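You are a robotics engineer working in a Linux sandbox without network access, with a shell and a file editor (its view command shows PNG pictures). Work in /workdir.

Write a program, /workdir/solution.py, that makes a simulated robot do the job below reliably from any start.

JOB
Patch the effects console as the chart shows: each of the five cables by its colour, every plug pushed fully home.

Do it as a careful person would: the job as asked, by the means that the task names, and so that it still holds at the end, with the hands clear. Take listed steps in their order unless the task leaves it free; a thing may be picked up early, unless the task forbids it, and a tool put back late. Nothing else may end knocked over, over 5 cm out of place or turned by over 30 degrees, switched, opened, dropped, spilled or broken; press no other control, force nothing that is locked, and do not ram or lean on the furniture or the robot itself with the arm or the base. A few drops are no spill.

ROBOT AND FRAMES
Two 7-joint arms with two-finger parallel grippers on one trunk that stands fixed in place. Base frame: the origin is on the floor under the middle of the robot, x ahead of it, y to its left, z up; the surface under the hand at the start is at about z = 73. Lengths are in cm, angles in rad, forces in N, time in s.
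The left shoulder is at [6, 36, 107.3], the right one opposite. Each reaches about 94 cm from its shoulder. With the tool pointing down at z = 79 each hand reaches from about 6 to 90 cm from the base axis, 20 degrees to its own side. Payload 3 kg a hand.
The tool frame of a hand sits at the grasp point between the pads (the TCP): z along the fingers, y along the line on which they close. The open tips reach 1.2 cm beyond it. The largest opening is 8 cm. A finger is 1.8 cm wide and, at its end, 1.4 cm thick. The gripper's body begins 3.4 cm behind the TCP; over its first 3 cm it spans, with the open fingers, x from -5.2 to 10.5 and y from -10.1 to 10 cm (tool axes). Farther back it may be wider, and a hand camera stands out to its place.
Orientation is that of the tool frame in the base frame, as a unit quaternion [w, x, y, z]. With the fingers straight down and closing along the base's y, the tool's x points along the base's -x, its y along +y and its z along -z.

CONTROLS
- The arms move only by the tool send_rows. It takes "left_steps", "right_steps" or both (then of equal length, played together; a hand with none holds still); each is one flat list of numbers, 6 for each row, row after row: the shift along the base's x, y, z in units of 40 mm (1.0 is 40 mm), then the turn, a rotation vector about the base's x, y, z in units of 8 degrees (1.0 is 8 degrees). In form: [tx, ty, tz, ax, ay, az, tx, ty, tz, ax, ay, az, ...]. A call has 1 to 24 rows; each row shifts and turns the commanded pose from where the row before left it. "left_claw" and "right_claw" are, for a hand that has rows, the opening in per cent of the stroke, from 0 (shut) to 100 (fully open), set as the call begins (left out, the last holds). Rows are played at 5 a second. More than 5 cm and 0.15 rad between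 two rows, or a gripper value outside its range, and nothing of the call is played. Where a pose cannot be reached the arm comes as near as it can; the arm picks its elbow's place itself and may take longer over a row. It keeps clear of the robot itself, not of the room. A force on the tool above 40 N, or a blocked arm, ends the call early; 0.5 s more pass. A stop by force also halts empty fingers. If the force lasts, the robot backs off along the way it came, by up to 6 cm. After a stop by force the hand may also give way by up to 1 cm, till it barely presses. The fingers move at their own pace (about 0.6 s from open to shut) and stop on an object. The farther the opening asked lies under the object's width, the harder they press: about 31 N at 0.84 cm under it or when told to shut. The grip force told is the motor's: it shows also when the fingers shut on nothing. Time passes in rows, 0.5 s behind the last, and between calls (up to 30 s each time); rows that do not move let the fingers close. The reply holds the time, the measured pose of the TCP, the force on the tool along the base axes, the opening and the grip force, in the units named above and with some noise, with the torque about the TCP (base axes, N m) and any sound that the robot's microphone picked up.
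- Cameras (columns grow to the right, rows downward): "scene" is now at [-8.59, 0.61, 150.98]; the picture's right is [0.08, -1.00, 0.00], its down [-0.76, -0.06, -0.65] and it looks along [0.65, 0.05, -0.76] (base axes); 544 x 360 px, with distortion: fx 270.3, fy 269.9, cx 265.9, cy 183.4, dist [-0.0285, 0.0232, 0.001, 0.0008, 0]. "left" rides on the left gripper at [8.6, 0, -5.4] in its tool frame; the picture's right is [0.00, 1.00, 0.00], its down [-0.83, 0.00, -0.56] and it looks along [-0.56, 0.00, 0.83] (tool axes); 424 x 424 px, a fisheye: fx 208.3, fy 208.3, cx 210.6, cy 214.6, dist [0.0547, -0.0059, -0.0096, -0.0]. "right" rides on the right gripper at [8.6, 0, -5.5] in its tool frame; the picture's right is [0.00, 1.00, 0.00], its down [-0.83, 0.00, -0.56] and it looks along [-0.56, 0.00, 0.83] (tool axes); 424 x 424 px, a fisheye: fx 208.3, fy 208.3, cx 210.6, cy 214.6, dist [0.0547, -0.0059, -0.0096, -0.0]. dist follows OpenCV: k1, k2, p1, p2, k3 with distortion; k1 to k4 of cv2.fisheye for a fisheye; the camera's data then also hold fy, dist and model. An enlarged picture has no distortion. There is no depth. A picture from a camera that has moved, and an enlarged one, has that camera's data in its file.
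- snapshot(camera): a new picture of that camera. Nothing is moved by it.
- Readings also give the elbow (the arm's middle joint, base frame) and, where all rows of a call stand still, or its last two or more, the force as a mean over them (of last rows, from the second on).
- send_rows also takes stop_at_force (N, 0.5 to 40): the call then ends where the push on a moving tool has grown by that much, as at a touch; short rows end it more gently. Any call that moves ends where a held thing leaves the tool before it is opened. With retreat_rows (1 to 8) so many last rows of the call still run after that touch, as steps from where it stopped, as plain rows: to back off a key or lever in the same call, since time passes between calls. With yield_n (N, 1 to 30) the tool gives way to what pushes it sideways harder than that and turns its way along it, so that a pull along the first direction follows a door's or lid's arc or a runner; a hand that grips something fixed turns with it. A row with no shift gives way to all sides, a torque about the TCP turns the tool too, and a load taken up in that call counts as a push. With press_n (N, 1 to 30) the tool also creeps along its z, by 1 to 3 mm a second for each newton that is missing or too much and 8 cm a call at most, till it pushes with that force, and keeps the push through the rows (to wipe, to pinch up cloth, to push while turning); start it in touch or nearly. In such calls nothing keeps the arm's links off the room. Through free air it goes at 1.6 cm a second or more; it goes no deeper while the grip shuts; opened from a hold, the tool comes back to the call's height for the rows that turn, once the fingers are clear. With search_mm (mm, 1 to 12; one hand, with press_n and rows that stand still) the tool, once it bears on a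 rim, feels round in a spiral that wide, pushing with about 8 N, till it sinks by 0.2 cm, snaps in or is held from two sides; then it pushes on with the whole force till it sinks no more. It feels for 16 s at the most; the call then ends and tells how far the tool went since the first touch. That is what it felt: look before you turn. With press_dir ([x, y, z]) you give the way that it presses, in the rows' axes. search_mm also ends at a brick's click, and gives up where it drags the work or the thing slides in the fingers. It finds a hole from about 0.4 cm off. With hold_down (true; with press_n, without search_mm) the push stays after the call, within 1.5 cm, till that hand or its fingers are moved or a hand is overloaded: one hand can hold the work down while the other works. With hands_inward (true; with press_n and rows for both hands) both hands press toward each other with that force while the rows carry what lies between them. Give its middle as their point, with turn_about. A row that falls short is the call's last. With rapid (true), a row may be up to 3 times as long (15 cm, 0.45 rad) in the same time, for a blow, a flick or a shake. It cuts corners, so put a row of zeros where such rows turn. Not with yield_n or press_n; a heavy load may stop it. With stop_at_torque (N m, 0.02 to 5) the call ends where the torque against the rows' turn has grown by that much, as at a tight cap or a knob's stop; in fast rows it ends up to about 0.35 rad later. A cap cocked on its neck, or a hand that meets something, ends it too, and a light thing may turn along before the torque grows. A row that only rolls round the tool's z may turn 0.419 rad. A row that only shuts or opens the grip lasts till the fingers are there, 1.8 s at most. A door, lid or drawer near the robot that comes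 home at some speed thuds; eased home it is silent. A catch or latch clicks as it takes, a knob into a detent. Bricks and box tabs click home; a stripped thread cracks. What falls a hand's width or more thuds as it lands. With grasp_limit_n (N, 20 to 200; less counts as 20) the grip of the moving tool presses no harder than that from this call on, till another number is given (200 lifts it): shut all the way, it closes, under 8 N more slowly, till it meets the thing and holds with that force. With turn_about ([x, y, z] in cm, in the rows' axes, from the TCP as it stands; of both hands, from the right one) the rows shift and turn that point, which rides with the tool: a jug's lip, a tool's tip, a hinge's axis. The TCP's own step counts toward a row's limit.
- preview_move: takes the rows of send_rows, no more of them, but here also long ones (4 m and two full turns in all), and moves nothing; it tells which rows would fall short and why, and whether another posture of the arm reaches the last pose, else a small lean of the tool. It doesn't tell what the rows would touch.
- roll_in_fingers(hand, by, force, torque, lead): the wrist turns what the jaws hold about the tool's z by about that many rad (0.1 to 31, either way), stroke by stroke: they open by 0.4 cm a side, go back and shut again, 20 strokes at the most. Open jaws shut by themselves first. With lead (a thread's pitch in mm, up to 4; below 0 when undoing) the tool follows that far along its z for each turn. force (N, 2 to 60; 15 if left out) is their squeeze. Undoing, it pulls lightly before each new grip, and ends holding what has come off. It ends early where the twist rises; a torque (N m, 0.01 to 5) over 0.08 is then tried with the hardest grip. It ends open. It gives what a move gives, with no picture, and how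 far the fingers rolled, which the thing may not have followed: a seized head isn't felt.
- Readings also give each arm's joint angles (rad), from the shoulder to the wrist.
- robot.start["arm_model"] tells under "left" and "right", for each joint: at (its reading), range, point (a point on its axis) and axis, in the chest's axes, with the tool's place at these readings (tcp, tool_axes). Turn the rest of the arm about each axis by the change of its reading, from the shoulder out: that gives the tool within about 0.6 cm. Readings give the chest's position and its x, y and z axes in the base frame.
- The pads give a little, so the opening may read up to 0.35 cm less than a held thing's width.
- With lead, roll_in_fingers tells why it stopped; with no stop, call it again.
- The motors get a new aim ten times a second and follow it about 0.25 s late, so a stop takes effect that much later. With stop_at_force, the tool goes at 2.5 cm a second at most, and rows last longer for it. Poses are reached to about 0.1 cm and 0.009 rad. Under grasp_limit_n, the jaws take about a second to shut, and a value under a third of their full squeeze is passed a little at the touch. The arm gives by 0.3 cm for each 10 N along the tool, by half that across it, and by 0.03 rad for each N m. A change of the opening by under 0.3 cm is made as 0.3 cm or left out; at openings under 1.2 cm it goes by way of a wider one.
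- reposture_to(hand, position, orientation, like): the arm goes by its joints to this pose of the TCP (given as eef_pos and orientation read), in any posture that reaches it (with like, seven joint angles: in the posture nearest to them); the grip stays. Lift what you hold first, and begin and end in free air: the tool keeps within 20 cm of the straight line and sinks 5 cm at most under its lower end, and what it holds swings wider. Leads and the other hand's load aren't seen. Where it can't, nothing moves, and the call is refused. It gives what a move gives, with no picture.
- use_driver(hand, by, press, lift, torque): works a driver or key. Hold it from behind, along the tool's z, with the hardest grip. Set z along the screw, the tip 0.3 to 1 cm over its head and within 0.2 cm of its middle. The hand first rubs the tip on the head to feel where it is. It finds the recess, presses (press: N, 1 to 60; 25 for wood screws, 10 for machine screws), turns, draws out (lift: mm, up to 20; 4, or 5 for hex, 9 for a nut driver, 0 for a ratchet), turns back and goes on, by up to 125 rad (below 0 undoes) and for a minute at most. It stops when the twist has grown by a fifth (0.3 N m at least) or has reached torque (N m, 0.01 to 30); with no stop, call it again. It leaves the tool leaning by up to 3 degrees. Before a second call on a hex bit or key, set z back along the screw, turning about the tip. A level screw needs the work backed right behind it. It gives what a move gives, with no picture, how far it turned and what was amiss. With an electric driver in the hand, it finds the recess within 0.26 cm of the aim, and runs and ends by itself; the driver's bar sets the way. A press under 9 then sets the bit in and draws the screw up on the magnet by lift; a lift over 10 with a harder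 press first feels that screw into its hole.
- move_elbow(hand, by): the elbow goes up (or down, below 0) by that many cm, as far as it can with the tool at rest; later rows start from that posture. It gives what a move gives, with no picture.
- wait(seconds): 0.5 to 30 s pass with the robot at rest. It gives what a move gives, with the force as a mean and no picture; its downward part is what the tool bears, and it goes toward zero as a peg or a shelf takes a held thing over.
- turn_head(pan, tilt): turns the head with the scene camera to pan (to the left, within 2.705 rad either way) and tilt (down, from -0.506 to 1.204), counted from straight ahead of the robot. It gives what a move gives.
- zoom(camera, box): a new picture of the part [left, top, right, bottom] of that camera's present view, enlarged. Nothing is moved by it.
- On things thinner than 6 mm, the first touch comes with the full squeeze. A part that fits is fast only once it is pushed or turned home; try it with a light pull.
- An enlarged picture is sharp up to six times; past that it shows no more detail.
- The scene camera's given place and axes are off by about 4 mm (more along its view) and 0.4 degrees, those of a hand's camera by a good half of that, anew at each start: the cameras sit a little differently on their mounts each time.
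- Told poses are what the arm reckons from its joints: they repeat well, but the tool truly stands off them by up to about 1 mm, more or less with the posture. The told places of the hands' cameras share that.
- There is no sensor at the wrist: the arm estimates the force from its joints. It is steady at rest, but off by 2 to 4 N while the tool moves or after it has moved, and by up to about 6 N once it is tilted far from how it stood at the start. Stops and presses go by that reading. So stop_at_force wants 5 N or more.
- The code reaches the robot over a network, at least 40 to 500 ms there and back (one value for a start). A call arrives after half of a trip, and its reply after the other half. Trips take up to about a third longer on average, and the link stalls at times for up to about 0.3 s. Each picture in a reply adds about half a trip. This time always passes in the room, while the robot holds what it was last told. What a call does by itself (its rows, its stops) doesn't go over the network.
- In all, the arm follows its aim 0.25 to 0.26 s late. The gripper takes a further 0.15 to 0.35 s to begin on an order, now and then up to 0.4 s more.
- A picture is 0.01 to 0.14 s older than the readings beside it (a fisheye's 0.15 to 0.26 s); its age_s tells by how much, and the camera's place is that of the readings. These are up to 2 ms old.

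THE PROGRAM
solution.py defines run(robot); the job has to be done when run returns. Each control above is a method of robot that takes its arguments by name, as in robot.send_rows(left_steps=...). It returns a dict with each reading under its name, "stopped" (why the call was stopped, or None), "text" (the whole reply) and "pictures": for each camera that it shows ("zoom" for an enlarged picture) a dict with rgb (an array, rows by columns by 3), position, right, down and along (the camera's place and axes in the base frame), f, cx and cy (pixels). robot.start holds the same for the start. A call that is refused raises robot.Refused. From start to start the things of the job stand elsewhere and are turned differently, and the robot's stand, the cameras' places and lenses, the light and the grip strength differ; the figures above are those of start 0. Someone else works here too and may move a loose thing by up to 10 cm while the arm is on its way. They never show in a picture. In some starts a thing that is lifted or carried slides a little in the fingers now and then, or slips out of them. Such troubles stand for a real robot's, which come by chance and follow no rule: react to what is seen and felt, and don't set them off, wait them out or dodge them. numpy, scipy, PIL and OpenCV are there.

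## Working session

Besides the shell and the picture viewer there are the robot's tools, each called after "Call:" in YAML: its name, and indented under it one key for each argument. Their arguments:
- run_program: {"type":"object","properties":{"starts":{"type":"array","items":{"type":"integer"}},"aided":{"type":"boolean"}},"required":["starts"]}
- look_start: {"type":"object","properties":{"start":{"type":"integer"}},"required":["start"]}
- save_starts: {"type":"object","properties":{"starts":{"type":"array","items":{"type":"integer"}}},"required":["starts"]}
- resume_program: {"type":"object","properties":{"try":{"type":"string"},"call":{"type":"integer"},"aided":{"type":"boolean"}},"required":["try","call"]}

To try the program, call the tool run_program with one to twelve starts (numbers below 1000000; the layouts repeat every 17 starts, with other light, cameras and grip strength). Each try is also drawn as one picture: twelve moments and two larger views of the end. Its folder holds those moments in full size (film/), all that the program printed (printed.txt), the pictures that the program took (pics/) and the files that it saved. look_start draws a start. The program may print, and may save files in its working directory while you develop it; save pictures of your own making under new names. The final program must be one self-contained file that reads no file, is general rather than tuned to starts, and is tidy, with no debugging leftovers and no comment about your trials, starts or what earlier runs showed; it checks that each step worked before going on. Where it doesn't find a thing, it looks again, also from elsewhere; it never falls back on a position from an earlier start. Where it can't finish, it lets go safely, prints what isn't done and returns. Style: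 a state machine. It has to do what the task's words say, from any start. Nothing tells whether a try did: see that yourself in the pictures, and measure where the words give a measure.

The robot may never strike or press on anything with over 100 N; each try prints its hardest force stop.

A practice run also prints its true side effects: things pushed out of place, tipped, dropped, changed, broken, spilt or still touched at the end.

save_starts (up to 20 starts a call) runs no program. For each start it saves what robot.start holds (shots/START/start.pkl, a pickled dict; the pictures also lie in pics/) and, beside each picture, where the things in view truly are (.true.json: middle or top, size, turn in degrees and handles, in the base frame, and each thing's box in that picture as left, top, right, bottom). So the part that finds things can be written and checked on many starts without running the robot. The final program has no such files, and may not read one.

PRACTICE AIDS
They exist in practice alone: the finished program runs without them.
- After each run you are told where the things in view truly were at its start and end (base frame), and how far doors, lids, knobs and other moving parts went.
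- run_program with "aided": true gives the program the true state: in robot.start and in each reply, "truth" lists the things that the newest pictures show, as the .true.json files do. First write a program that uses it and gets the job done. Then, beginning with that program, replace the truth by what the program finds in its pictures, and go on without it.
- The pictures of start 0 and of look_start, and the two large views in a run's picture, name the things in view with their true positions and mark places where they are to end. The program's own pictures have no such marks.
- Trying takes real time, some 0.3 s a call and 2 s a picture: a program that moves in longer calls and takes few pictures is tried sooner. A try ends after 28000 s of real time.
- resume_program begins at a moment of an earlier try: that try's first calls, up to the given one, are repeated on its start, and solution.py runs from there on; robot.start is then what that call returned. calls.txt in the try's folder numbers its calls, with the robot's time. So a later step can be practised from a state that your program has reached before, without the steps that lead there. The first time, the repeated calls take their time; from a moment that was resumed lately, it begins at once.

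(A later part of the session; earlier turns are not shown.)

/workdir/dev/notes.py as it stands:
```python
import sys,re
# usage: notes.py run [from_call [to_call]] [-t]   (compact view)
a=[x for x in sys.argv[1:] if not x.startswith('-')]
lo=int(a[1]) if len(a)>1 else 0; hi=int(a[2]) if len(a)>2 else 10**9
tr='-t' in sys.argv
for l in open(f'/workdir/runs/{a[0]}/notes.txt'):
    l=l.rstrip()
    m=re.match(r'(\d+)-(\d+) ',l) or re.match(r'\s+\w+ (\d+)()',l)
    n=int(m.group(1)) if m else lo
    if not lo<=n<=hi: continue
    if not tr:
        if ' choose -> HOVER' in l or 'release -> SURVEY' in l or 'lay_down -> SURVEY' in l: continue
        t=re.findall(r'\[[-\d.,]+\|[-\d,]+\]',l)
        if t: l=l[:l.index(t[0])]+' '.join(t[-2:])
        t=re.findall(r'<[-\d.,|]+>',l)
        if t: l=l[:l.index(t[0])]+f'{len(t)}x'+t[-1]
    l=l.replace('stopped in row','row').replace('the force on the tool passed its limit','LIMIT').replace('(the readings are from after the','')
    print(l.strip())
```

```bash
cd /workdir; cat src/g_job.py
```

```text
# -------------------------------------------------------------------------- the state machine

MOST_PICKS = 60
MOST_MISHAPS = 25
MOST_PRESSES = 4
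BRACE_FORCE = 30.0
PUSH_FORCE = 33.0
# Offsets (right, up) to try in turn when the pin does not find its hole.
PROBES = [(0, 0), (0, 0.13), (0, -0.13), (0.12, 0), (-0.12, 0), (0, 0.27), (0, -0.27)]


class State(Enum):
    FIND_CONSOLE = auto()
    READ_CHART = auto()
    CALIBRATE = auto()
    SURVEY = auto()
    SEARCH = auto()
    CHOOSE = auto()
    HOVER = auto()
    GRASP = auto()
    CHECK_GRIP = auto()
    LEVEL = auto()
    LAY_DOWN = auto()
    CARRY = auto()
    BRACE = auto()
    ENTER = auto()
    PUSH = auto()
    GET_BEHIND = auto()
    PRESS_HOME = auto()
    RELEASE = auto()
    UNHOOK = auto()
    RECOVER = auto()
    GIVE_UP = auto()
    DONE = auto()


class Patching:
    """Each state is the method of the same name; it returns the state that follows."""

    def __init__(self, robot):
        self.link = Link(robot)
        self.hands = [Hand(self.link, name) for name in SIDES]
        self.head, self.head_shift = None, 0.0
        self.console = self.looks = self.chart = self.table = None
        self.seats = {}             # socket: how far short of home its plug looks
        self.snapped = set()        # sockets whose plug was heard to snap home
        self.presses = Counter()    # socket: how often its plug was pressed from behind
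        self.failures = []          # places where taking hold went wrong
        self.picks = self.mishaps = 0
        self.tries = Counter()      # state: how often it was entered for the present plug
        self.colour = self.task = self.hold = self.wood = None
        self.target = self.home = self.idle_force = self.released_at = None

    def run(self):
        state = State.FIND_CONSOLE
        while state is not State.DONE:
            self.tries[state] += 1
            try:
                state = getattr(self, state.name.lower())()
            except (Hindered, self.link.robot.Refused) as trouble:
                print(f"{state.name}: {trouble}")
                self.mishaps += 1
                if state is State.GIVE_UP:
                    return
                state = State.RECOVER if self.mishaps < MOST_MISHAPS else State.GIVE_UP

    @property
    def hand(self):
        return self.hold.hand

    @property
    def helper(self):
        return next(hand for hand in self.hands if hand is not self.hand)

    # Looking.

    def head_zoom(self, u_range, d_range, z_range):
        corners = self.console.point(*combinations(u_range, d_range, z_range))
        box = self.head.box_around(corners - self.head_shift)
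        return self.link.zoom("scene", box, self.head_shift)

    def look_at_console(self):
        """A close picture of the console, or None. Updates its pose, for it may be moved."""
        for from_scratch in (False, True):
            guess = self.console
            if from_scratch or guess is None:
                self.head = self.link.snapshot("scene")
                guess = find_console(Camera(self.head.data, self.head_shift))
                if guess is None:
                    return None
            self.console = guess
            camera = self.head_zoom((-28, 28), (-8, 10), (TABLE, CONSOLE_TOP))
            console = fit_console(camera, guess, self.looks)
            if console is not None:
                self.console = console
                return camera
        return None

    def find_console(self):
        for hand in self.hands:
            hand.go_to_rest()
        for pan, tilt in ((None, None), (0.0, 0.75), (0.5, 0.75), (-0.5, 0.75)):
            if pan is not None:
                self.link.call("turn_head", pan=pan, tilt=tilt)
                self.console = None
            camera = self.look_at_console()
            if camera is not None:
                self.looks = self.looks or remember_looks(camera, self.console)
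                return State.READ_CHART if self.chart is None else State.SURVEY
        return State.GIVE_UP

    def read_chart(self):
        for half_width, top in ((28, 42), (22, 38), (40, 50)):
            camera = self.head_zoom((-half_width, half_width), (WALL_D,),
                                    (CONSOLE_TOP + 10, CONSOLE_TOP + top))
            self.chart = read_chart(camera, self.console)
            if self.chart is not None:
                return State.CALIBRATE
            self.link.call("turn_head", pan=self.link.readings["head pan, tilt"][0], tilt=0.7)
            self.console = None
            if self.look_at_console() is None:
                break
        return State.GIVE_UP

    def calibrate(self):
        """Shifts the head camera's place so that it sees the console where the hands do."""
        seen = []
        for hand in self.hands:
            pose = Pose(self.console.point(-8 * hand.side, 10, CONSOLE_TOP + 5),
                        self.console.heading, TILTS[0])
            hand.move(pose.shifted(8 * UP), pose, opening=0)
            seen.append(fit_console(hand.snapshot(), self.console, self.looks))
            hand.go_to_rest()
        shifts = [at_height(console.origin - self.console.origin, 0) for console in seen if console]
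        if shifts:
            self.head_shift = self.head_shift + np.mean(shifts, 0)
        return State.SURVEY

    def survey(self):
        for hand in self.hands:
            hand.go_to_rest()
        self.hold = None
        camera = self.look_at_console()
        if camera is None:
            self.mishaps += 1
            return State.FIND_CONSOLE if self.mishaps < MOST_MISHAPS else State.GIVE_UP
        for index in self.seats:
            gap = measure_seat(camera, self.console, index)
            if gap is not None:
                self.seats[index] = gap
        self.table = self.table_from([self.head_zoom(u_range, (-6, 28), (TABLE,))
                                      for u_range in ((-52, 2), (-2, 52))])
        return State.SEARCH if self.table.missing() else State.CHOOSE

    def table_from(self, cameras):
        return Table(TopView(cameras, self.console, (-56, 56), (-12, 34)), self.chart, self.seats)

    def search(self):
        """Looks for missing plugs from above, with the hand cameras."""
        cameras = []
        for hand in self.hands:
            for u in (-40, -14):
                pose = Pose(self.console.point(u * hand.side, 7, TABLE + 22),
                            self.console.heading, TILTS[0])
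                if hand.reaches(pose):
                    hand.move(pose)
                    cameras.append(hand.snapshot())
            hand.go_to_rest()
        table = self.table_from(cameras)
        if len(table.missing()) < len(self.table.missing()):
            self.table = table
        return State.CHOOSE

    # Deciding.

    def is_home(self, socket):
        """A plug is home when it has snapped in, or looks so after being pressed again and again."""
        if socket in self.snapped:
            return self.seats[socket] < 0.5
        return self.presses[socket] >= MOST_PRESSES and self.seats[socket] < 0.1

    def choose(self):
        table = self.table
        short = [socket for socket in self.seats if not self.is_home(socket)]
        if not short and not any(table.open_sockets.values()):
            print("All five cables are patched.")
            return State.DONE
        self.picks += 1
        self.tries.clear()
        if self.picks > MOST_PICKS:
            return State.GIVE_UP
        for socket in short:
            if self.presses[socket] < MOST_PRESSES:
                self.task = Task(None, socket)
                return State.GET_BEHIND
        self.colour = table.next_cable(self.colour)
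        if self.colour is None:
            return State.GIVE_UP
        tasks = table.tasks_for(self.colour)
        tasks += [table.halfway(task) for task in tasks if task.socket is not None]
        if len(table.open_sockets[self.colour]) == 2:
            tasks = table.tasks_to_make_room(self.colour) + tasks
        return State.HOVER if self.take_on(table.view, tasks, self.hands) else State.GIVE_UP

    def take_on(self, view, tasks, hands):
        """Takes on the first task whose plug can be gripped, freely if possible."""
        for crowding, task in itertools.product((0.4, np.inf), tasks):
            hold = self.table.plan_grasp(view, task, hands, self.failures, crowding)
            if hold is not None:
                self.task, self.hold = task, hold
                return True
        return False

    # Taking a plug.

    def hover(self):
        """Finds the plug anew from close above and plans the grasp on that picture."""
        hand, planned, plug = self.hand, self.hold.pose, self.task.plug
        band = plug.point(BAND_MIDDLE)
        middle = at_height((planned.position + band) / 2,
                           CONSOLE_TOP + 3.6 + 0.3 * apart(planned.position, band))
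        poses = [replace(planned, position=middle + ahead * unit(planned.heading))
                 for ahead in span(-4, 4, 2)[::-1]]
        pose = next((pose for pose in poses
                     if hand.reaches(pose) and self.table.hand_is_clear(pose, 3)),
                    planned.at(middle[2]))
        hand.move(pose.shifted(6 * UP), pose, opening=self.hold.opening)
        u, d = self.console.local(middle)
        view = TopView([hand.snapshot()], self.console, (u - 16, u + 16), (d - 16, d + 16))
        self.wood = view.wood
        near = [other for other in view.find_plugs(plug.colour, self.table.seated_bands())
                if apart(other.point(BAND_MIDDLE), band) < 2.5]
        if near:
            found = min(near, key=lambda other: apart(other.centre, plug.centre) - 2 * other.score)
            tasks = [replace(self.task, plug=found)]
            if self.task.socket is not None:
                tasks.append(self.table.halfway(tasks[0]))
            if self.take_on(view, tasks, [hand]):
                self.task = replace(self.task, plug=plug)
                return State.GRASP
        self.failures.append(planned.position)
        return State.SURVEY

    def grasp(self):
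        hand, hold = self.hand, self.hold
        hand.move(hold.pose.at(hand.pose.position[2]), hold.pose.shifted(2.4 * UP), step=2.5,
                  opening=hold.opening)
        if hand.feel_toward(hold.pose, 8) < 0.3:
            hand.set_opening(0)
            if (0.12 < hand.width < 0.75) if hold.on_cable else (1.05 < hand.width < 1.55):
                low = hold.pose.shifted(1.2 * UP - hold.draw_back * unit(hold.pose.heading))
                hand.move_warily(hold.pose.shifted(1.2 * UP), low, low.at(CARRY_Z))
                return State.LAY_DOWN if self.task.socket is None else State.CHECK_GRIP
        self.failures.append(hold.pose.position)
        return State.RELEASE

    def look_at_grip(self):
        """A picture of the fingers, and the plug in them if it is held fit for plugging in."""
        pose, camera = self.hand.pose, self.hand.zoom_on_grip()
        expected = pose.position + self.hold.behind * unit(pose.heading) - 0.75 * UP
        held = fit_held_plug(camera, expected, pose.heading, self.wood)
        fit = (held is not None and held.colour == self.task.plug.colour
               and -2 * DEGREE < pose.tilt - held.pitch < 24 * DEGREE)
        return camera, held if fit else None

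    def check_grip(self):
        return State.CARRY if self.look_at_grip()[1] else State.LEVEL

    def set_down(self):
        """Brings the held plug down on a free place of the table."""
        hand, here = self.hand, self.hand.pose
        u, d = self.console.local(here.position)
        pose = self.table.plan_laying(self.task.plug, self.hold, self.task.spot or (u, max(d, 12)))
        hand.move_warily(*self.way_out(), pose.at(CARRY_Z), pose.shifted(3 * UP))
        hand.feel_toward(pose, 12)

    def way_out(self):
        """Poses that take what the hand holds far enough from the console to be turned."""
        pose = self.hand.pose
        tip_d = self.console.local(pose.position)[1] - self.hold.behind - PLUG_TIP
        back = pose.shifted(-max(2.5 - tip_d, 0) * self.console.inward)
        return [back, back.at(CARRY_Z)]

    def level(self):
        """A plug that has swung round in the fingers is set straight against the table."""
        self.unbrace()
        if self.tries[State.LEVEL] > 2:
            self.failures.append(self.hold.pose.position)
            return State.LAY_DOWN
        self.set_down()
        self.hand.move_warily(self.hand.pose.at(CARRY_Z))
        return State.CHECK_GRIP

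    def lay_down(self):
        self.unbrace()
        self.set_down()
        return State.RELEASE

    # Putting it into its socket.

    def measure_console(self):
        """Measures the console with the hand's own camera, from higher up if need be."""
        for _ in range(2):
            camera = self.hand.snapshot()
            self.target = fit_console(camera, self.console, self.looks)
            if self.target is not None:
                return camera
            self.hand.move_warily(self.hand.pose.shifted(3 * UP))
        raise Hindered("the console is not where it was")

    def carry(self):
        home = self.table.home_pose(self.task.socket, self.hold.behind, self.hold.pose.tilt)
        self.hand.move_warily(*self.way_out(),
                              home.shifted(3 * UP - (PIN_LENGTH + 4) * self.console.inward))
        self.measure_console()
        return State.BRACE if self.aim() else State.LEVEL

    def aim(self, close=False):
        """Works out the hand's pose with the plug level and home; tells if it is held well."""
        camera, held = self.look_at_grip()
        if held is None:
            return False
        pose, hole = self.hand.pose, self.target.socket(self.task.socket)
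        if close:
            seen, score = find_socket(camera, self.target, self.task.socket, 0.5)
            hole = seen if score > 0.25 else hole
        tip = pose.frame.inv().apply(held.point(PLUG_TIP) - pose.position)
        level = Pose(hole + PIN_LENGTH * self.target.inward, self.target.heading,
                     pose.tilt - held.pitch)
        self.home = level.shifted(-level.frame.apply(tip))
        return True

    def brace(self):
        """The other hand holds the console down, for a plug takes enough force to shove it."""
        helper, inward = self.helper, self.console.inward
        for pose in self.table.plan_braces(helper, self.task.socket):
            near = pose.shifted(1.2 * UP - 3 * inward)
            helper.move(near.shifted(12 * UP - 4 * inward), near.shifted(1.5 * UP), opening=0)
            helper.move(near, step=1.0)
            if (helper.feel_toward(pose.shifted(0.7 * UP), 8) < 0.3
                    and helper.feel_toward(pose.shifted(0.15 * UP), 8) < 0.3):
                helper.nudge(np.zeros(3))
                idle = helper.force
                for _ in range(12):
                    pull, load = (helper.force - idle) @ inward, (helper.force - idle)[2]
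                    if load > BRACE_FORCE - 2:
                        break
                    helper.nudge(-min(0.25, (BRACE_FORCE - load) / STIFFNESS) * UP
                                 - 0.5 * (0.2 * load - pull) / STIFFNESS * inward)
                break
            helper.move(near, step=1.0)
        return State.PRESS_HOME if self.task.plug is None else State.ENTER

    def unbrace(self):
        helper = self.helper
        if helper.pose.position[2] < CONSOLE_TOP + 4:
            helper.send([np.r_[0.4 * UP, 0, 0, 0]] * 5)
        helper.go_to_rest()

    def short(self):
        return (self.home.position - self.hand.pose.position) @ self.target.inward

    def advance(self, until, most_force):
        """Pushes in step by step, giving way sideways, till a snap or that far short of home.

        Tells whether it got there with no more than the force allowed.
        """
        hand, inward, socket = self.hand, self.target.inward, self.task.socket
        strained = 0
        for _ in range(60):
            force = hand.force - self.idle_force
            push, short = -force @ inward, self.short()
            if socket in self.snapped or short < until:
                return True
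            allowed = most_force(short)
            strained = strained + 1 if push > allowed else 0
            if strained > (4 if allowed == PUSH_FORCE else 0):
                break
            step = 0.25 if push < 7 and short > 1.0 else 0.12 if push < 22 else 0.07
            sideways = 0.01 * np.clip(force + push * inward, -6, 6) * (push > 3)
            self.step_in(step * (push <= allowed) * inward + sideways)
        return False

    def step_in(self, shift):
        snaps = self.link.snaps
        try:
            self.hand.nudge(shift)
        finally:
            if self.link.snaps > snaps:
                self.snapped.add(self.task.socket)
                self.seats[self.task.socket] = 0.0

    def ease_off(self):
        self.step_in((self.hand.force - self.idle_force) / STIFFNESS)

    def enter(self):
        hand, inward = self.hand, self.target.inward
        if self.tries[State.ENTER] > len(PROBES):
            self.failures.append(self.hold.pose.position)
            return State.LAY_DOWN
        hand.move(self.home.shifted(-(PIN_LENGTH + 1.5) * inward), step=1.0, stop_at_force=SNAG_FORCE)
        if not self.aim(close=True):
            return State.LEVEL
        right, up = PROBES[self.tries[State.ENTER] - 1]
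        start = self.home.shifted(right * self.target.right + up * UP - (PIN_LENGTH + 0.5) * inward)
        hand.move(start, step=0.3)
        hand.nudge(0.6 * (start.position - hand.pose.position))
        self.idle_force = hand.force
        if self.advance(until=1.1, most_force=lambda short: 9 if short > 2.1 else 17):
            self.seats.setdefault(self.task.socket, self.short())
            return State.PUSH
        self.ease_off()
        hand.nudge(-(PIN_LENGTH + 0.5 - self.short()) * inward)
        return State.ENTER

    def push(self):
        self.advance(until=-0.6, most_force=lambda short: PUSH_FORCE)
        self.ease_off()
        return State.RELEASE

    def get_behind(self):
        """Sets the fingers behind a plug that is not home, where they cannot slip along it."""
        socket = self.task.socket
        self.presses[socket] += 1
        self.snapped.discard(socket)
        hands = sorted(self.hands, key=lambda hand: hand.side * (SOCKET_U[socket] + 4))
        poses = [self.table.home_pose(socket, GRIP_BEHIND + 1, tilt) for tilt in TILTS]
        self.hold = next((Grasp(hand, pose, 2.3, GRIP_BEHIND + 1)
                          for pose in poses for hand in hands if hand.reaches(pose)), None)
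        if self.hold is None:
            return State.CHOOSE
        hand, pose = self.hand, self.hold.pose
        above = pose.shifted(5 * UP - 2 * self.console.inward)
        hand.move(above.shifted(8 * UP), above, opening=self.hold.opening)
        gap = measure_seat(self.measure_console(), self.target, socket)
        gap, inward = self.seats[socket] if gap is None else gap, self.target.inward
        pose = pose.shifted(self.target.socket(socket) - self.console.socket(socket) - 0.2 * UP)
        place = pose.shifted(-gap * inward)
        hand.move(place.shifted(4 * UP), place.shifted(2.4 * UP), step=1.5)
        if hand.feel_toward(place, 8) > 0.4:
            return State.RELEASE
        hand.set_opening(0)
        if hand.width < 1.0:
            del self.seats[socket]
            return State.RELEASE
        hand.set_opening(2.0)
        self.home = pose.shifted((PLUG_REAR + self.hold.behind - 0.9) * inward)
        hand.move(self.home.shifted(-(gap + 0.6) * inward), step=0.8)
        hand.set_opening(0.6)
        return State.BRACE

    def press_home(self):
        self.hand.nudge(np.zeros(3))
        self.idle_force = self.hand.force
        self.advance(until=-1.0, most_force=lambda short: PUSH_FORCE)
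        self.ease_off()
        return State.RELEASE

    def release(self):
        """Lets go and lifts the hand so high that a cable caught on it would be felt."""
        hand = self.hand
        hand.set_opening(max(min(hand.width + 1.15, 2.6), self.hold.opening - 0.6))
        self.released_at = hand.pose
        if not self.rises_freely():
            return State.UNHOOK
        self.unbrace()
        return State.SURVEY

    def rises_freely(self):
        pose = self.hand.pose
        high = pose.shifted(-4 * self.console.inward).at(SOCKET_Z + 19)
        try:
            self.hand.move_warily(pose.shifted(3.5 * UP), high)
        except Hindered:
            return False
        return True

    # When things go wrong.

    def unhook(self):
        """Goes back down to slacken a cable that has caught on a finger, and twists free."""
        hand, attempt = self.hand, self.tries[State.UNHOOK]
        if attempt > 6:
            return State.GIVE_UP
        self.unbrace()
        low = self.released_at.shifted(2.5 * UP - 3 * self.console.inward)
        hand.move(low, step=1.5, opening=6, stop_at_force=20)
        side = (-1) ** attempt
        turned = replace(low, heading=low.heading + side * 20 * DEGREE * ((attempt + 1) // 2))
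        hand.move(turned.shifted(2 * side * self.console.right + 2 * UP), step=1.5, stop_at_force=20)
        return State.SURVEY if self.rises_freely() else State.UNHOOK

    def recover(self):
        if self.hold is None:
            return State.FIND_CONSOLE if self.chart is None else State.SURVEY
        hand = self.hand
        self.failures.append(self.hold.pose.position)
        holding = 0.12 < hand.width < 1.6 and hand.reading("finger_force") > 10
        if holding and self.task.socket not in self.seats and self.tries[State.RECOVER] < 3:
            if self.tries[State.LAY_DOWN] == 0:
                return State.LAY_DOWN
            hand.feel_toward(hand.pose.at(self.hold.pose.position[2] + 0.1), 8)
        return State.RELEASE if hand.pose.position[2] < CONSOLE_TOP + 8 else State.SURVEY

    def give_up(self):
        if self.chart is None:
            print("Not done: the console or its chart was not found, so nothing is patched.")
        for colour, sockets in (self.chart or {}).items():
            for socket in sockets:
                if socket not in self.seats or not self.is_home(socket):
                    print(f"Not done: the {colour} plug is not home in socket {socket + 1}.")
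        if self.hold is not None:
            self.unbrace()
            if self.release() is State.UNHOOK:
                return State.DONE
        for hand in self.hands:
            hand.go_to_rest()
        return State.DONE


def run(robot):
    Patching(robot).run()
```

Call:
run_program:
  starts: [0,1,2,3,5,8,10,11]
  aided: true

```text
start 0: the program ran to its end; ended at 942 s after 456 calls; force stops 0; side effects: none; picture: runs/017_start0/film.png
truly, at the start (base frame, cm): red patch cable middle [42.0, 11.3, 73.3]; red patch plug middle [51.1, 20.2, 73.7], turned -59.0 degrees; red patch plug middle [54.2, 15.0, 73.7], turned -59.0 degrees; white patch cable middle [39.7, 29.8, 73.3]; white patch plug middle [51.9, 33.4, 73.7], turned -87.0 degrees; white patch plug middle [52.2, 27.4, 73.7], turned -87.0 degrees; green patch cable middle [43.2, -15.1, 73.5]; green patch plug middle [51.1, -6.0, 73.7], turned -56.0 degrees; green patch plug middle [55.7, -10.3, 73.7], turned -59.0 degrees; purple patch cable middle [47.3, 0.8, 73.3]; purple patch plug middle [57.4, 8.5, 73.7], turned -66.0 degrees; purple patch plug middle [59.8, 3.0, 73.7], turned -66.0 degrees; orange patch cable middle [43.8, -18.0, 73.5]; orange patch plug middle [56.7, -19.8, 73.7], turned -113.0 degrees; orange patch plug middle [53.9, -25.3, 73.7], turned -109.0 degrees; effects console middle [74.1, 3.0, 76.7], turned -88.0 degrees
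truly, at the end (base frame, cm): red patch cable middle [54.8, 18.3, 75.6]; red patch plug middle [66.7, 24.7, 77.0], turned -88.0 degrees; red patch plug middle [67.1, 12.7, 77.0], turned -88.0 degrees; white patch cable middle [40.5, 34.7, 73.3]; white patch plug middle [52.7, 38.6, 73.7], turned -87.0 degrees; white patch plug middle [53.1, 32.2, 73.7], turned -87.0 degrees; green patch cable middle [52.2, -1.9, 74.4]; green patch plug middle [67.5, 4.7, 77.0], turned -88.0 degrees; green patch plug middle [56.6, -17.8, 73.7], turned -138.0 degrees; purple patch cable middle [55.8, -5.6, 75.2]; purple patch plug middle [67.6, 0.7, 77.0], turned -88.0 degrees; purple patch plug middle [68.1, -11.3, 77.0], turned -88.0 degrees; orange patch cable middle [49.3, -14.1, 73.7]; orange patch plug middle [62.7, -21.1, 73.7], turned -127.0 degrees; orange patch plug middle [47.5, -27.7, 73.7], turned -169.0 degrees
Not done: the orange plug is not home in socket 8.
Not done: the orange plug is not home in socket 11.
Not done: the green plug is not home in socket 9.
Not done: the white plug is not home in socket 2.
Not done: the white plug is not home in socket 5.
picks 13 mishaps 0 failures 0 snapped 5 t 940.0

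start 1: the program ran to its end; ended at 1531 s after 899 calls; force stops 1, the hardest at 40 N; side effects: none; picture: runs/017_start1/film.png
truly, at the start (base frame, cm): red patch cable middle [44.8, 27.4, 73.3]; red patch plug middle [57.5, 28.0, 73.7], turned -101.0 degrees; red patch plug middle [56.3, 22.1, 73.7], turned -101.0 degrees; white patch cable middle [46.8, 40.6, 73.3]; white patch plug middle [59.5, 41.7, 73.7], turned -98.0 degrees; white patch plug middle [58.6, 35.8, 73.7], turned -98.0 degrees; green patch cable middle [46.2, -1.9, 73.6]; green patch plug middle [58.4, 1.4, 73.7], turned -89.0 degrees; green patch plug middle [58.7, -4.5, 73.7], turned -87.0 degrees; purple patch cable middle [46.7, 5.5, 73.3]; purple patch plug middle [55.6, 14.6, 73.7], turned -58.0 degrees; purple patch plug middle [58.7, 9.6, 73.7], turned -58.0 degrees; orange patch cable middle [59.4, -26.6, 73.3]; orange patch plug middle [71.1, -21.5, 73.7], turned -80.0 degrees; orange patch plug middle [72.1, -27.5, 73.7], turned -80.0 degrees; effects console middle [71.3, 8.3, 76.7], turned -88.0 degrees
truly, at the end (base frame, cm): red patch cable middle [52.1, 23.5, 75.4]; red patch plug middle [64.0, 30.0, 77.0], turned -88.0 degrees; red patch plug middle [64.5, 18.1, 77.0], turned -88.0 degrees; white patch cable middle [52.2, 19.5, 75.7]; white patch plug middle [64.1, 26.0, 77.0], turned -87.0 degrees; white patch plug middle [64.6, 14.1, 77.0], turned -88.0 degrees; green patch cable middle [52.9, 3.6, 75.6]; green patch plug middle [64.8, 10.0, 77.0], turned -88.0 degrees; green patch plug middle [65.3, -1.9, 77.0], turned -88.0 degrees; purple patch cable middle [53.1, -0.4, 75.4]; purple patch plug middle [65.0, 6.0, 77.0], turned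 -88.0 degrees; purple patch plug middle [65.4, -5.9, 77.0], turned -88.0 degrees; orange patch cable middle [53.3, -4.3, 75.7]; orange patch plug middle [65.1, 2.1, 77.0], turned -88.0 degrees; orange patch plug middle [65.7, -9.9, 77.0], turned -88.0 degrees
BRACE: stopped in row 2 (left hand): the force on the tool passed its limit at 40 N (the readings are from after the stop); the commanded pose is now the measured one
All five cables are patched.
picks 17 mishaps 1 failures 3 snapped 10 t 1529.7

start 2: the program ran to its end; ended at 1405 s after 775 calls; force stops 0; side effects: none; picture: runs/017_start2/film.png
truly, at the start (base frame, cm): red patch cable middle [44.3, 3.1, 73.3]; red patch plug middle [56.1, 7.7, 73.7], turned -83.0 degrees; red patch plug middle [56.9, 1.7, 73.7], turned -83.0 degrees; white patch cable middle [47.2, 15.1, 73.3]; white patch plug middle [59.3, 19.3, 73.7], turned -85.0 degrees; white patch plug middle [59.8, 13.3, 73.7], turned -84.0 degrees; green patch cable middle [45.7, -27.4, 73.3]; green patch plug middle [57.9, -23.6, 73.7], turned -86.0 degrees; green patch plug middle [58.3, -29.5, 73.7], turned -86.0 degrees; purple patch cable middle [45.0, -12.3, 73.3]; purple patch plug middle [57.2, -8.7, 73.7], turned -87.0 degrees; purple patch plug middle [57.5, -14.7, 73.7], turned -87.0 degrees; orange patch cable middle [45.2, -42.6, 73.3]; orange patch plug middle [56.8, -37.3, 73.7], turned -79.0 degrees; orange patch plug middle [57.9, -43.2, 73.7], turned -79.0 degrees; effects console middle [71.3, -11.3, 76.7], turned -89.0 degrees
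truly, at the end (base frame, cm): red patch cable middle [52.3, 4.3, 75.4]; red patch plug middle [64.3, 10.5, 77.0], turned -89.0 degrees; red patch plug middle [64.5, -1.4, 77.0], turned -89.0 degrees; white patch cable middle [52.4, 0.2, 75.7]; white patch plug middle [64.4, 6.5, 77.0], turned -89.0 degrees; white patch plug middle [64.7, -5.4, 77.0], turned -89.0 degrees; green patch cable middle [52.7, -15.7, 75.5]; green patch plug middle [64.8, -9.5, 77.0], turned -89.0 degrees; green patch plug middle [64.9, -21.4, 77.0], turned -89.0 degrees; purple patch cable middle [52.9, -19.7, 75.3]; purple patch plug middle [64.8, -13.5, 77.0], turned -89.0 degrees; purple patch plug middle [65.1, -25.4, 77.0], turned -89.0 degrees; orange patch cable middle [52.8, -23.6, 75.7]; orange patch plug middle [64.8, -17.5, 77.0], turned -89.0 degrees; orange patch plug middle [65.1, -29.4, 77.0], turned -89.0 degrees
All five cables are patched.
picks 16 mishaps 0 failures 0 snapped 10 t 1403.6

start 3: the program ran to its end; ended at 2126 s after 1176 calls; force stops 1, the hardest at 64 N; side effects: none; picture: runs/017_start3/film.png
truly, at the start (base frame, cm): red patch cable middle [55.9, -1.9, 73.5]; red patch plug middle [67.7, 3.3, 73.7], turned -79.0 degrees; red patch plug middle [68.4, -3.0, 73.7], turned -81.0 degrees; white patch cable middle [69.5, 22.7, 73.3]; white patch plug middle [81.9, 25.4, 73.7], turned -91.0 degrees; white patch plug middle [81.8, 19.4, 73.7], turned -91.0 degrees; green patch cable middle [54.9, -22.0, 73.3]; green patch plug middle [67.6, -21.0, 73.7], turned -99.0 degrees; green patch plug middle [66.7, -27.0, 73.7], turned -99.0 degrees; purple patch cable middle [56.1, -9.4, 73.5]; purple patch plug middle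 [68.3, -6.5, 73.7], turned -92.0 degrees; purple patch plug middle [68.6, -13.0, 73.7], turned -93.0 degrees; orange patch cable middle [50.3, -34.3, 73.3]; orange patch plug middle [63.1, -34.9, 73.7], turned -107.0 degrees; orange patch plug middle [61.3, -40.7, 73.7], turned -107.0 degrees
truly, at the end (base frame, cm): red patch cable middle [58.7, -4.7, 74.7]; red patch plug middle [39.3, -3.3, 68.7], turned 125.0 degrees; red patch plug middle [79.0, -2.7, 77.0], turned -83.0 degrees; white patch cable middle [66.8, -2.1, 75.2]; white patch plug middle [78.0, 5.3, 77.0], turned -83.0 degrees; white patch plug middle [79.5, -6.6, 77.0], turned -83.0 degrees; green patch cable middle [68.7, -16.7, 75.2]; green patch plug middle [80.0, -10.6, 77.0], turned -83.0 degrees; green patch plug middle [81.4, -22.5, 77.0], turned -83.0 degrees; purple patch cable middle [69.3, -21.5, 75.6]; purple patch plug middle [80.5, -14.6, 77.0], turned -83.0 degrees; purple patch plug middle [81.9, -26.5, 77.0], turned -83.0 degrees; orange patch cable middle [69.6, -26.0, 75.8]; orange patch plug middle [80.9, -18.6, 77.0], turned -83.0 degrees; orange patch plug middle [82.3, -30.5, 77.0], turned -83.0 degrees
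LAY_DOWN: stopped in row 12 (left hand): the force on the tool changed by as much as was asked; the commanded pose now lies on the row's line, as far along as the tool got
LEVEL: stopped in row 2 (right hand): the held thing left the tool; the commanded pose is now the measured one
GRASP: stopped in row 4 (right hand): the held thing left the tool; the commanded pose is now the measured one
PUSH: stopped in row 2 (right hand): the force on the tool passed its limit at 64 N (the readings are from after the stop); the commanded pose is now the measured one
Not done: the red plug is not home in socket 1.
picks 26 mishaps 4 failures 6 snapped 9 t 2126.4

start 5: the program ran to its end; ended at 1419 s after 793 calls; force stops 0; side effects: none; picture: runs/017_start5/film.png
truly, at the start (base frame, cm): red patch cable middle [56.2, 21.1, 73.3]; red patch plug middle [68.9, 20.1, 73.7], turned -108.0 degrees; red patch plug middle [67.1, 14.4, 73.7], turned -108.0 degrees; white patch cable middle [67.9, 38.5, 73.3]; white patch plug middle [80.6, 39.3, 73.7], turned -100.0 degrees; white patch plug middle [79.5, 33.4, 73.7], turned -100.0 degrees; green patch cable middle [55.8, -12.6, 73.3]; green patch plug middle [66.7, -6.0, 73.7], turned -73.0 degrees; green patch plug middle [68.5, -11.8, 73.7], turned -73.0 degrees; purple patch cable middle [54.7, 5.5, 73.3]; purple patch plug middle [67.0, 8.9, 73.7], turned -88.0 degrees; purple patch plug middle [67.1, 2.9, 73.7], turned -88.0 degrees; orange patch cable middle [63.3, -25.8, 73.3]; orange patch plug middle [76.0, -24.6, 73.7], turned -99.0 degrees; orange patch plug middle [75.1, -30.6, 73.7], turned -99.0 degrees; effects console middle [80.8, 4.1, 76.7], turned -92.0 degrees
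truly, at the end (base frame, cm): red patch cable middle [62.9, 20.9, 75.2]; red patch plug middle [75.1, 26.3, 77.0], turned -92.0 degrees; red patch plug middle [74.7, 14.4, 77.0], turned -92.0 degrees; white patch cable middle [62.6, 16.1, 75.5]; white patch plug middle [74.9, 22.3, 77.0], turned -92.0 degrees; white patch plug middle [74.5, 10.4, 77.0], turned -92.0 degrees; green patch cable middle [62.1, 0.9, 75.4]; green patch plug middle [74.4, 6.3, 77.0], turned -92.0 degrees; green patch plug middle [73.9, -5.6, 77.0], turned -92.0 degrees; purple patch cable middle [61.9, -3.2, 75.2]; purple patch plug middle [74.2, 2.3, 77.0], turned -92.0 degrees; purple patch plug middle [73.7, -9.6, 77.0], turned -92.0 degrees; orange patch cable middle [61.7, -7.1, 75.6]; orange patch plug middle [74.1, -1.6, 77.0], turned -92.0 degrees; orange patch plug middle [73.6, -13.6, 77.0], turned -92.0 degrees
All five cables are patched.
picks 17 mishaps 0 failures 2 snapped 10 t 1418.5

start 8: the program ran to its end; ended at 1838 s after 906 calls; force stops 0; side effects: none; picture: runs/017_start8/film.png
truly, at the start (base frame, cm): red patch cable middle [45.8, 10.1, 73.3]; red patch plug middle [57.3, 15.4, 73.7], turned -79.0 degrees; red patch plug middle [58.5, 9.5, 73.7], turned -79.0 degrees; white patch cable middle [54.7, 35.9, 73.3]; white patch plug middle [67.1, 33.1, 73.7], turned -116.0 degrees; white patch plug middle [64.5, 27.7, 73.7], turned -116.0 degrees; green patch cable middle [51.5, -15.6, 73.3]; green patch plug middle [62.2, -8.8, 73.7], turned -71.0 degrees; green patch plug middle [64.2, -14.5, 73.7], turned -71.0 degrees; purple patch cable middle [55.9, -3.4, 73.3]; purple patch plug middle [66.9, 3.0, 73.7], turned -73.0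 degrees; purple patch plug middle [68.6, -2.7, 73.7], turned -73.0 degrees; orange patch cable middle [56.1, -34.4, 73.3]; orange patch plug middle [65.4, -25.8, 73.7], turned -61.0 degrees; orange patch plug middle [68.4, -31.0, 73.7], turned -61.0 degrees; effects console middle [80.3, 1.7, 76.7], turned -90.0 degrees
truly, at the end (base frame, cm): red patch cable middle [60.1, 18.4, 75.4]; red patch plug middle [73.0, 23.7, 77.0], turned -89.0 degrees; red patch plug middle [71.3, 11.9, 76.9], turned -93.0 degrees; white patch cable middle [52.2, 36.0, 73.3]; white patch plug middle [64.7, 39.1, 73.7], turned -91.0 degrees; white patch plug middle [64.5, 32.6, 73.7], turned -91.0 degrees; green patch cable middle [50.9, -23.6, 73.3]; green patch plug middle [62.3, -20.4, 73.7], turned -91.0 degrees; green patch plug middle [64.2, -26.9, 73.7], turned -94.0 degrees; purple patch cable middle [61.3, -6.4, 75.6]; purple patch plug middle [73.3, -0.3, 77.0], turned -89.0 degrees; purple patch plug middle [73.5, -12.3, 77.0], turned -90.0 degrees; orange patch cable middle [52.0, -35.9, 73.3]; orange patch plug middle [64.2, -33.6, 73.7], turned -93.0 degrees; orange patch plug middle [64.4, -40.0, 73.7], turned -97.0 degrees
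ENTER: stopped in row 2 (left hand): the force on the tool changed by as much as was asked; the commanded pose now lies on the row's line, as far along as the tool got
LAY_DOWN: stopped in row 1 (left hand): the force on the tool changed by as much as was asked; the commanded pose now lies on the row's line, as far along as the tool got
LAY_DOWN: stopped in row 1 (left hand): the force on the tool changed by as much as was asked; the commanded pose now lies on the row's line, as far along as the tool got
Not done: the red plug is not home in socket 4.
Not done: the orange plug is not home in socket 8.
Not done: the orange plug is not home in socket 11.
Not done: the green plug is not home in socket 6.
Not done: the green plug is not home in socket 9.
Not done: the white plug is not home in socket 2.
Not done: the white plug is not home in socket 5.
picks 34 mishaps 3 failures 25 snapped 3 t 1836.8

start 10: the program ran to its end; ended at 1962 s after 1086 calls; force stops 0; side effects: none; picture: runs/017_start10/film.png
truly, at the start (base frame, cm): red patch cable middle [52.5, 14.7, 73.3]; red patch plug middle [64.4, 19.3, 73.7], turned -82.0 degrees; red patch plug middle [65.2, 13.3, 73.7], turned -82.0 degrees; white patch cable middle [48.4, 36.1, 73.3]; white patch plug middle [60.6, 32.5, 73.7], turned -120.0 degrees; white patch plug middle [57.6, 27.3, 73.7], turned -120.0 degrees; green patch cable middle [52.7, -9.3, 73.3]; green patch plug middle [64.9, -5.7, 73.7], turned -87.0 degrees; green patch plug middle [65.2, -11.7, 73.7], turned -87.0 degrees; purple patch cable middle [47.6, 0.1, 73.3]; purple patch plug middle [58.0, 7.5, 73.7], turned -68.0 degrees; purple patch plug middle [60.2, 1.9, 73.7], turned -68.0 degrees; orange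 patch cable middle [55.7, -22.0, 73.3]; orange patch plug middle [68.4, -22.9, 73.7], turned -108.0 degrees; orange patch plug middle [66.6, -28.6, 73.7], turned -107.0 degrees; effects console middle [77.6, 7.5, 76.7], turned -88.0 degrees
truly, at the end (base frame, cm): red patch cable middle [58.3, 22.6, 75.1]; red patch plug middle [70.1, 29.2, 77.0], turned -88.0 degrees; red patch plug middle [70.6, 17.3, 77.0], turned -88.0 degrees; white patch cable middle [57.8, 13.4, 75.1]; white patch plug middle [70.8, 13.3, 77.0], turned -88.0 degrees; white patch plug middle [52.7, 25.2, 74.3], turned 24.0 degrees; green patch cable middle [59.1, 2.8, 75.5]; green patch plug middle [70.9, 9.2, 77.0], turned -87.0 degrees; green patch plug middle [71.5, -2.7, 77.0], turned -88.0 degrees; purple patch cable middle [59.3, -1.2, 75.3]; purple patch plug middle [71.1, 5.2, 77.0], turned -87.0 degrees; purple patch plug middle [71.6, -6.7, 77.0], turned -88.0 degrees; orange patch cable middle [59.4, -5.2, 75.7]; orange patch plug middle [71.3, 1.2, 77.0], turned -88.0 degrees; orange patch plug middle [71.8, -10.7, 77.0], turned -88.0 degrees
GRASP: stopped in row 5 (right hand): the held thing left the tool; the commanded pose is now the measured one
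Not done: the white plug is not home in socket 2.
picks 61 mishaps 1 failures 43 snapped 9 t 1960.9

start 11: the program ran to its end; ended at 1498 s after 737 calls; force stops 0; side effects: none; picture: runs/017_start11/film.png
truly, at the start (base frame, cm): red patch cable middle [41.0, 12.9, 73.3]; red patch plug middle [53.8, 13.7, 73.7], turned -100.0 degrees; red patch plug middle [52.7, 7.8, 73.7], turned -100.0 degrees; white patch cable middle [54.6, 37.6, 73.3]; white patch plug middle [67.0, 34.4, 73.7], turned -118.0 degrees; white patch plug middle [64.1, 29.1, 73.7], turned -118.0 degrees; green patch cable middle [41.6, -15.1, 73.3]; green patch plug middle [53.9, -11.9, 73.7], turned -89.0 degrees; green patch plug middle [54.0, -17.9, 73.7], turned -89.0 degrees; purple patch cable middle [42.0, 0.2, 73.3]; purple patch plug middle [54.4, 3.1, 73.7], turned -90.0 degrees; purple patch plug middle [54.3, -2.9, 73.7], turned -90.0 degrees; orange patch cable middle [58.6, -38.2, 73.3]; orange patch plug middle [68.9, -30.9, 73.7], turned -68.0 degrees; orange patch plug middle [71.2, -36.4, 73.7], turned -68.0 degrees; effects console middle [76.4, 2.3, 76.7], turned -89.0 degrees
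truly, at the end (base frame, cm): red patch cable middle [57.4, 17.9, 75.4]; red patch plug middle [69.3, 24.1, 77.0], turned -88.0 degrees; red patch plug middle [69.6, 12.2, 77.0], turned -89.0 degrees; white patch cable middle [57.4, 13.7, 75.7]; white patch plug middle [69.4, 20.1, 77.0], turned -88.0 degrees; white patch plug middle [69.7, 8.1, 77.0], turned -89.0 degrees; green patch cable middle [57.8, -2.1, 75.6]; green patch plug middle [69.8, 4.1, 77.0], turned -88.0 degrees; green patch plug middle [70.1, -7.8, 77.0], turned -89.0 degrees; purple patch cable middle [58.0, -6.1, 75.3]; purple patch plug middle [69.9, 0.1, 77.0], turned -88.0 degrees; purple patch plug middle [70.2, -11.8, 77.0], turned -89.0 degrees; orange patch cable middle [57.9, -10.0, 75.7]; orange patch plug middle [70.0, -3.9, 77.0], turned -89.0 degrees; orange patch plug middle [70.2, -15.8, 77.0], turned -89.0 degrees
All five cables are patched.
picks 14 mishaps 0 failures 0 snapped 10 t 1495.4
```

```bash
cd /workdir; python dev/notes.py 017_start0 | cut -c1-260 | grep -E "survey|choose|hover|search|stop|give" | tail -50
```

```text
14-16 t29 survey -> CHOOSE con [69.15, 2.74] 2.1 seats  | r(-18,18,29,0.87) r(-12,15,29,0.87) o(22,14,-26,0.85) o(27,17,-22,0.84) g(9,19,31,0.89) g(13,15,30,0.87) p(-6,12,21,0.84) p(-0,10,21,0.85) w(-32,17,1,0.89) w(-25,17,0,0.89)
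17-18 t34 hover -> GRASP orange u27 -> [41.5, 16.0] right at [27.0, 17.27] head -22 tilt 10 open 2.9 behind 1.3
27-31 t72 survey -> CHOOSE con [69.15, 2.74] 2.1 seats  | r(-18,18,29,0.87) r(-12,15,29,0.87) o(21,14,27,0.86) o(42,15,-28,0.84) g(9,20,50,0.88) g(17,16,44,0.86) p(-6,12,21,0.85) p(-0,10,21,0.84) w(-32,17,1,0.89) w(-25,17,0,0.89)
32-33 t77 hover -> GRASP orange u21 -> [35.0, 13.95] right at [21.34, 14.09] head 28 tilt 10 open 2.9 behind 1.3
42-46 t113 survey -> CHOOSE con [69.15, 2.74] 2.1 seats  | r(-18,18,29,0.87) r(-12,15,29,0.87) o(33,14,-8,0.84) o(42,16,-24,0.86) g(12,21,53,0.88) g(20,16,40,0.88) p(-6,12,20,0.85) p(-0,10,21,0.85) w(-32,17,1,0.89) w(-25,17,0,0.89)
47-48 t119 hover -> GRASP green u20 -> [28.5, 16.0] right at [19.99, 16.2] head 41 tilt 10 open 2.9 behind 1.3
57-61 t154 survey -> CHOOSE con [69.15, 2.75] 2.1 seats  | r(-18,18,29,0.87) r(-12,15,29,0.87) o(33,14,-11,0.83) o(42,16,-23,0.83) g(12,21,46,0.87) g(29,16,1,0.84) p(-6,12,21,0.85) p(-0,10,21,0.84) w(-31,17,0,0.89) w(-25,17,0,0.89)
62-63 t159 hover -> GRASP green u12 -> [22.0, 16.0] right at [12.29, 21.06] head 47 tilt 10 open 2.9 behind 1.3
72-76 t196 survey -> CHOOSE con [69.15, 2.75] 2.1 seats  | r(-18,18,30,0.87) r(-12,15,28,0.87) o(33,14,-11,0.84) o(42,16,-23,0.83) g(22,16,-0,0.86) g(29,16,2,0.83) p(-6,12,20,0.84) p(-0,10,21,0.85) w(-32,17,-0,0.89) w(-25,17,0,0.89)
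77-78 t202 hover -> GRASP purple u-0 -> 9 right at [-0.19, 10.38] head 22 tilt 10 open 2.9 behind 1.3
139-142 t320 survey -> CHOOSE con [69.16, 2.75] 2.1 seats 9:0.01 | r(-18,18,29,0.87) r(-12,15,29,0.87) o(33,14,-11,0.84) o(42,16,-23,0.82) g(22,16,-0,0.86) g(29,16,2,0.83) p(-5,12,55,0.86) w(-32,17,0,0.89) w(-25,17,0,0.89)
143-144 t328 hover -> GRASP purple u-5 -> 6 right at [-4.47, 12.25] head 56 tilt 10 open 2.9 behind 1.3
205-209 t444 survey -> CHOOSE con [69.16, 2.75] 2.1 seats 6:0.01 9:0.01 | r(-18,18,29,0.87) r(-12,15,29,0.87) o(33,14,-11,0.84) o(42,16,-23,0.83) g(22,16,1,0.86) g(29,16,2,0.83) w(-32,17,1,0.89) w(-25,17,1,0.89)
210-211 t449 hover -> GRASP white u-32 -> [-36.5, 16.0] left at [-31.27, 17.05] head -0 tilt 10 open 2.9 behind 1.3
220-224 t482 survey -> CHOOSE con [69.15, 2.75] 2.1 seats 6:0.01 9:0.01 | r(-18,18,29,0.87) r(-12,15,28,0.87) o(33,14,-11,0.84) o(42,16,-23,0.83) g(22,16,1,0.86) g(29,16,2,0.83) w(-37,16,0,0.88) w(-26,17,-14,0.89)
225-226 t487 hover -> GRASP white u-26 -> [-30.0, 16.0] left at [-25.71, 16.88] head -14 tilt 10 open 2.9 behind 1.3
235-239 t520 survey -> CHOOSE con [69.16, 2.75] 2.1 seats 6:0.01 9:0.01 | r(-18,18,30,0.88) r(-12,15,29,0.87) o(33,14,-11,0.84) o(42,16,-23,0.83) g(22,16,0,0.87) g(29,16,2,0.83) w(-37,16,1,0.89) w(-30,16,0,0.89)
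240-241 t525 hover -> GRASP red u-18 -> 0 left at [-17.65, 18.17] head 28 tilt 10 open 2.9 behind 1.3
295-299 t633 survey -> CHOOSE con [69.16, 2.75] 2.1 seats 0:0.10 6:0.01 9:0.01 | r(-11,11,-36,0.88) o(33,14,-11,0.84) o(42,16,-23,0.84) g(22,16,0,0.86) g(29,16,2,0.83) w(-37,16,0,0.89) w(-30,16,0,0.88)
300-301 t638 hover -> GRASP red u-11 -> 3 left at [-10.86, 11.28] head -37 tilt 10 open 2.9 behind 1.3
371-375 t766 survey -> CHOOSE con [69.16, 2.74] 2.1 seats 0:0.10 3:0.07 6:0.01 9:0.01 | o(33,14,-11,0.84) o(42,16,-23,0.83) g(22,16,1,0.86) g(29,16,2,0.83) w(-37,16,0,0.89) w(-30,16,0,0.89)
376-377 t772 hover -> GRASP green u22 -> 5 right at [21.96, 16.04] head 1 tilt 10 open 2.9 behind 1.3
437-441 t896 survey -> CHOOSE con [69.16, 2.74] 2.1 seats 0:0.10 3:0.07 5:-0.02 6:0.01 9:0.01 | o(31,14,-73,0.87) o(35,20,-75,0.88) g(25,14,-71,0.90) w(-37,16,-0,0.89) w(-30,16,0,0.89)
442-443 t902 hover -> GRASP green u25 -> [25.33, 14.0] right at [20.59, 15.86] head -94 tilt 10 open 2.8 behind 6.2 DRAW
452-456 t940 survey -> CHOOSE con [69.16, 2.73] 2.1 seats 0:0.10 3:0.07 5:-0.02 6:0.01 9:0.01 | o(23,8,-39,0.85) o(29,23,-80,0.88) g(20,14,-50,0.89) w(-37,16,-0,0.89) w(-30,16,-0,0.89)
457-456 t940 choose -> GIVE_UP
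457-456 t940 give_up -> DONE
```

View /workdir/runs/017_start0/film.png

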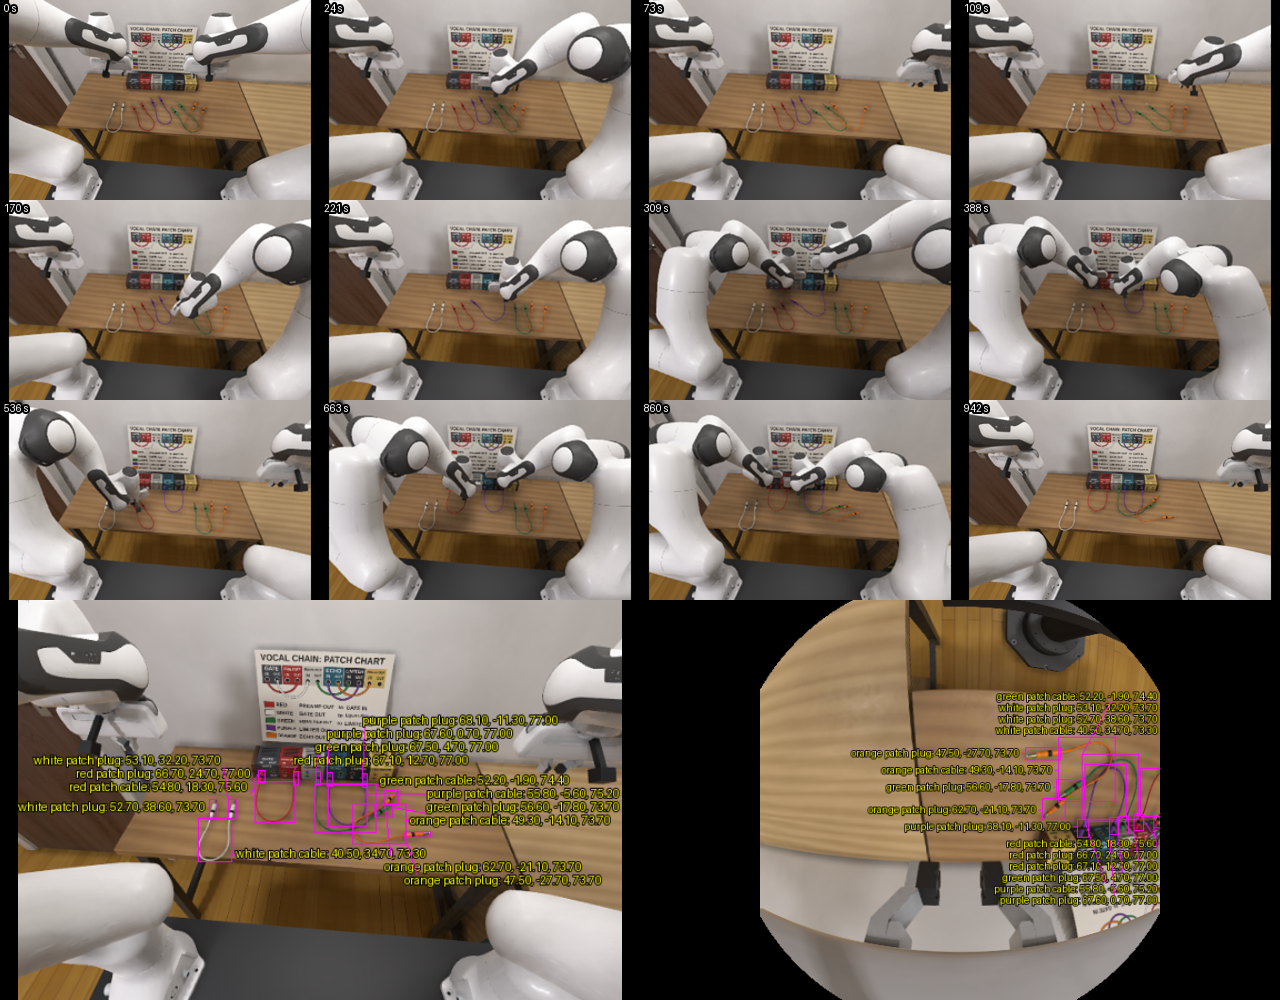

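```bash
cd /workdir; python dev/runlog.py 017_start0 3 500 16 31 46 76 375 376 441 442 456
```

```text
(no output)
```

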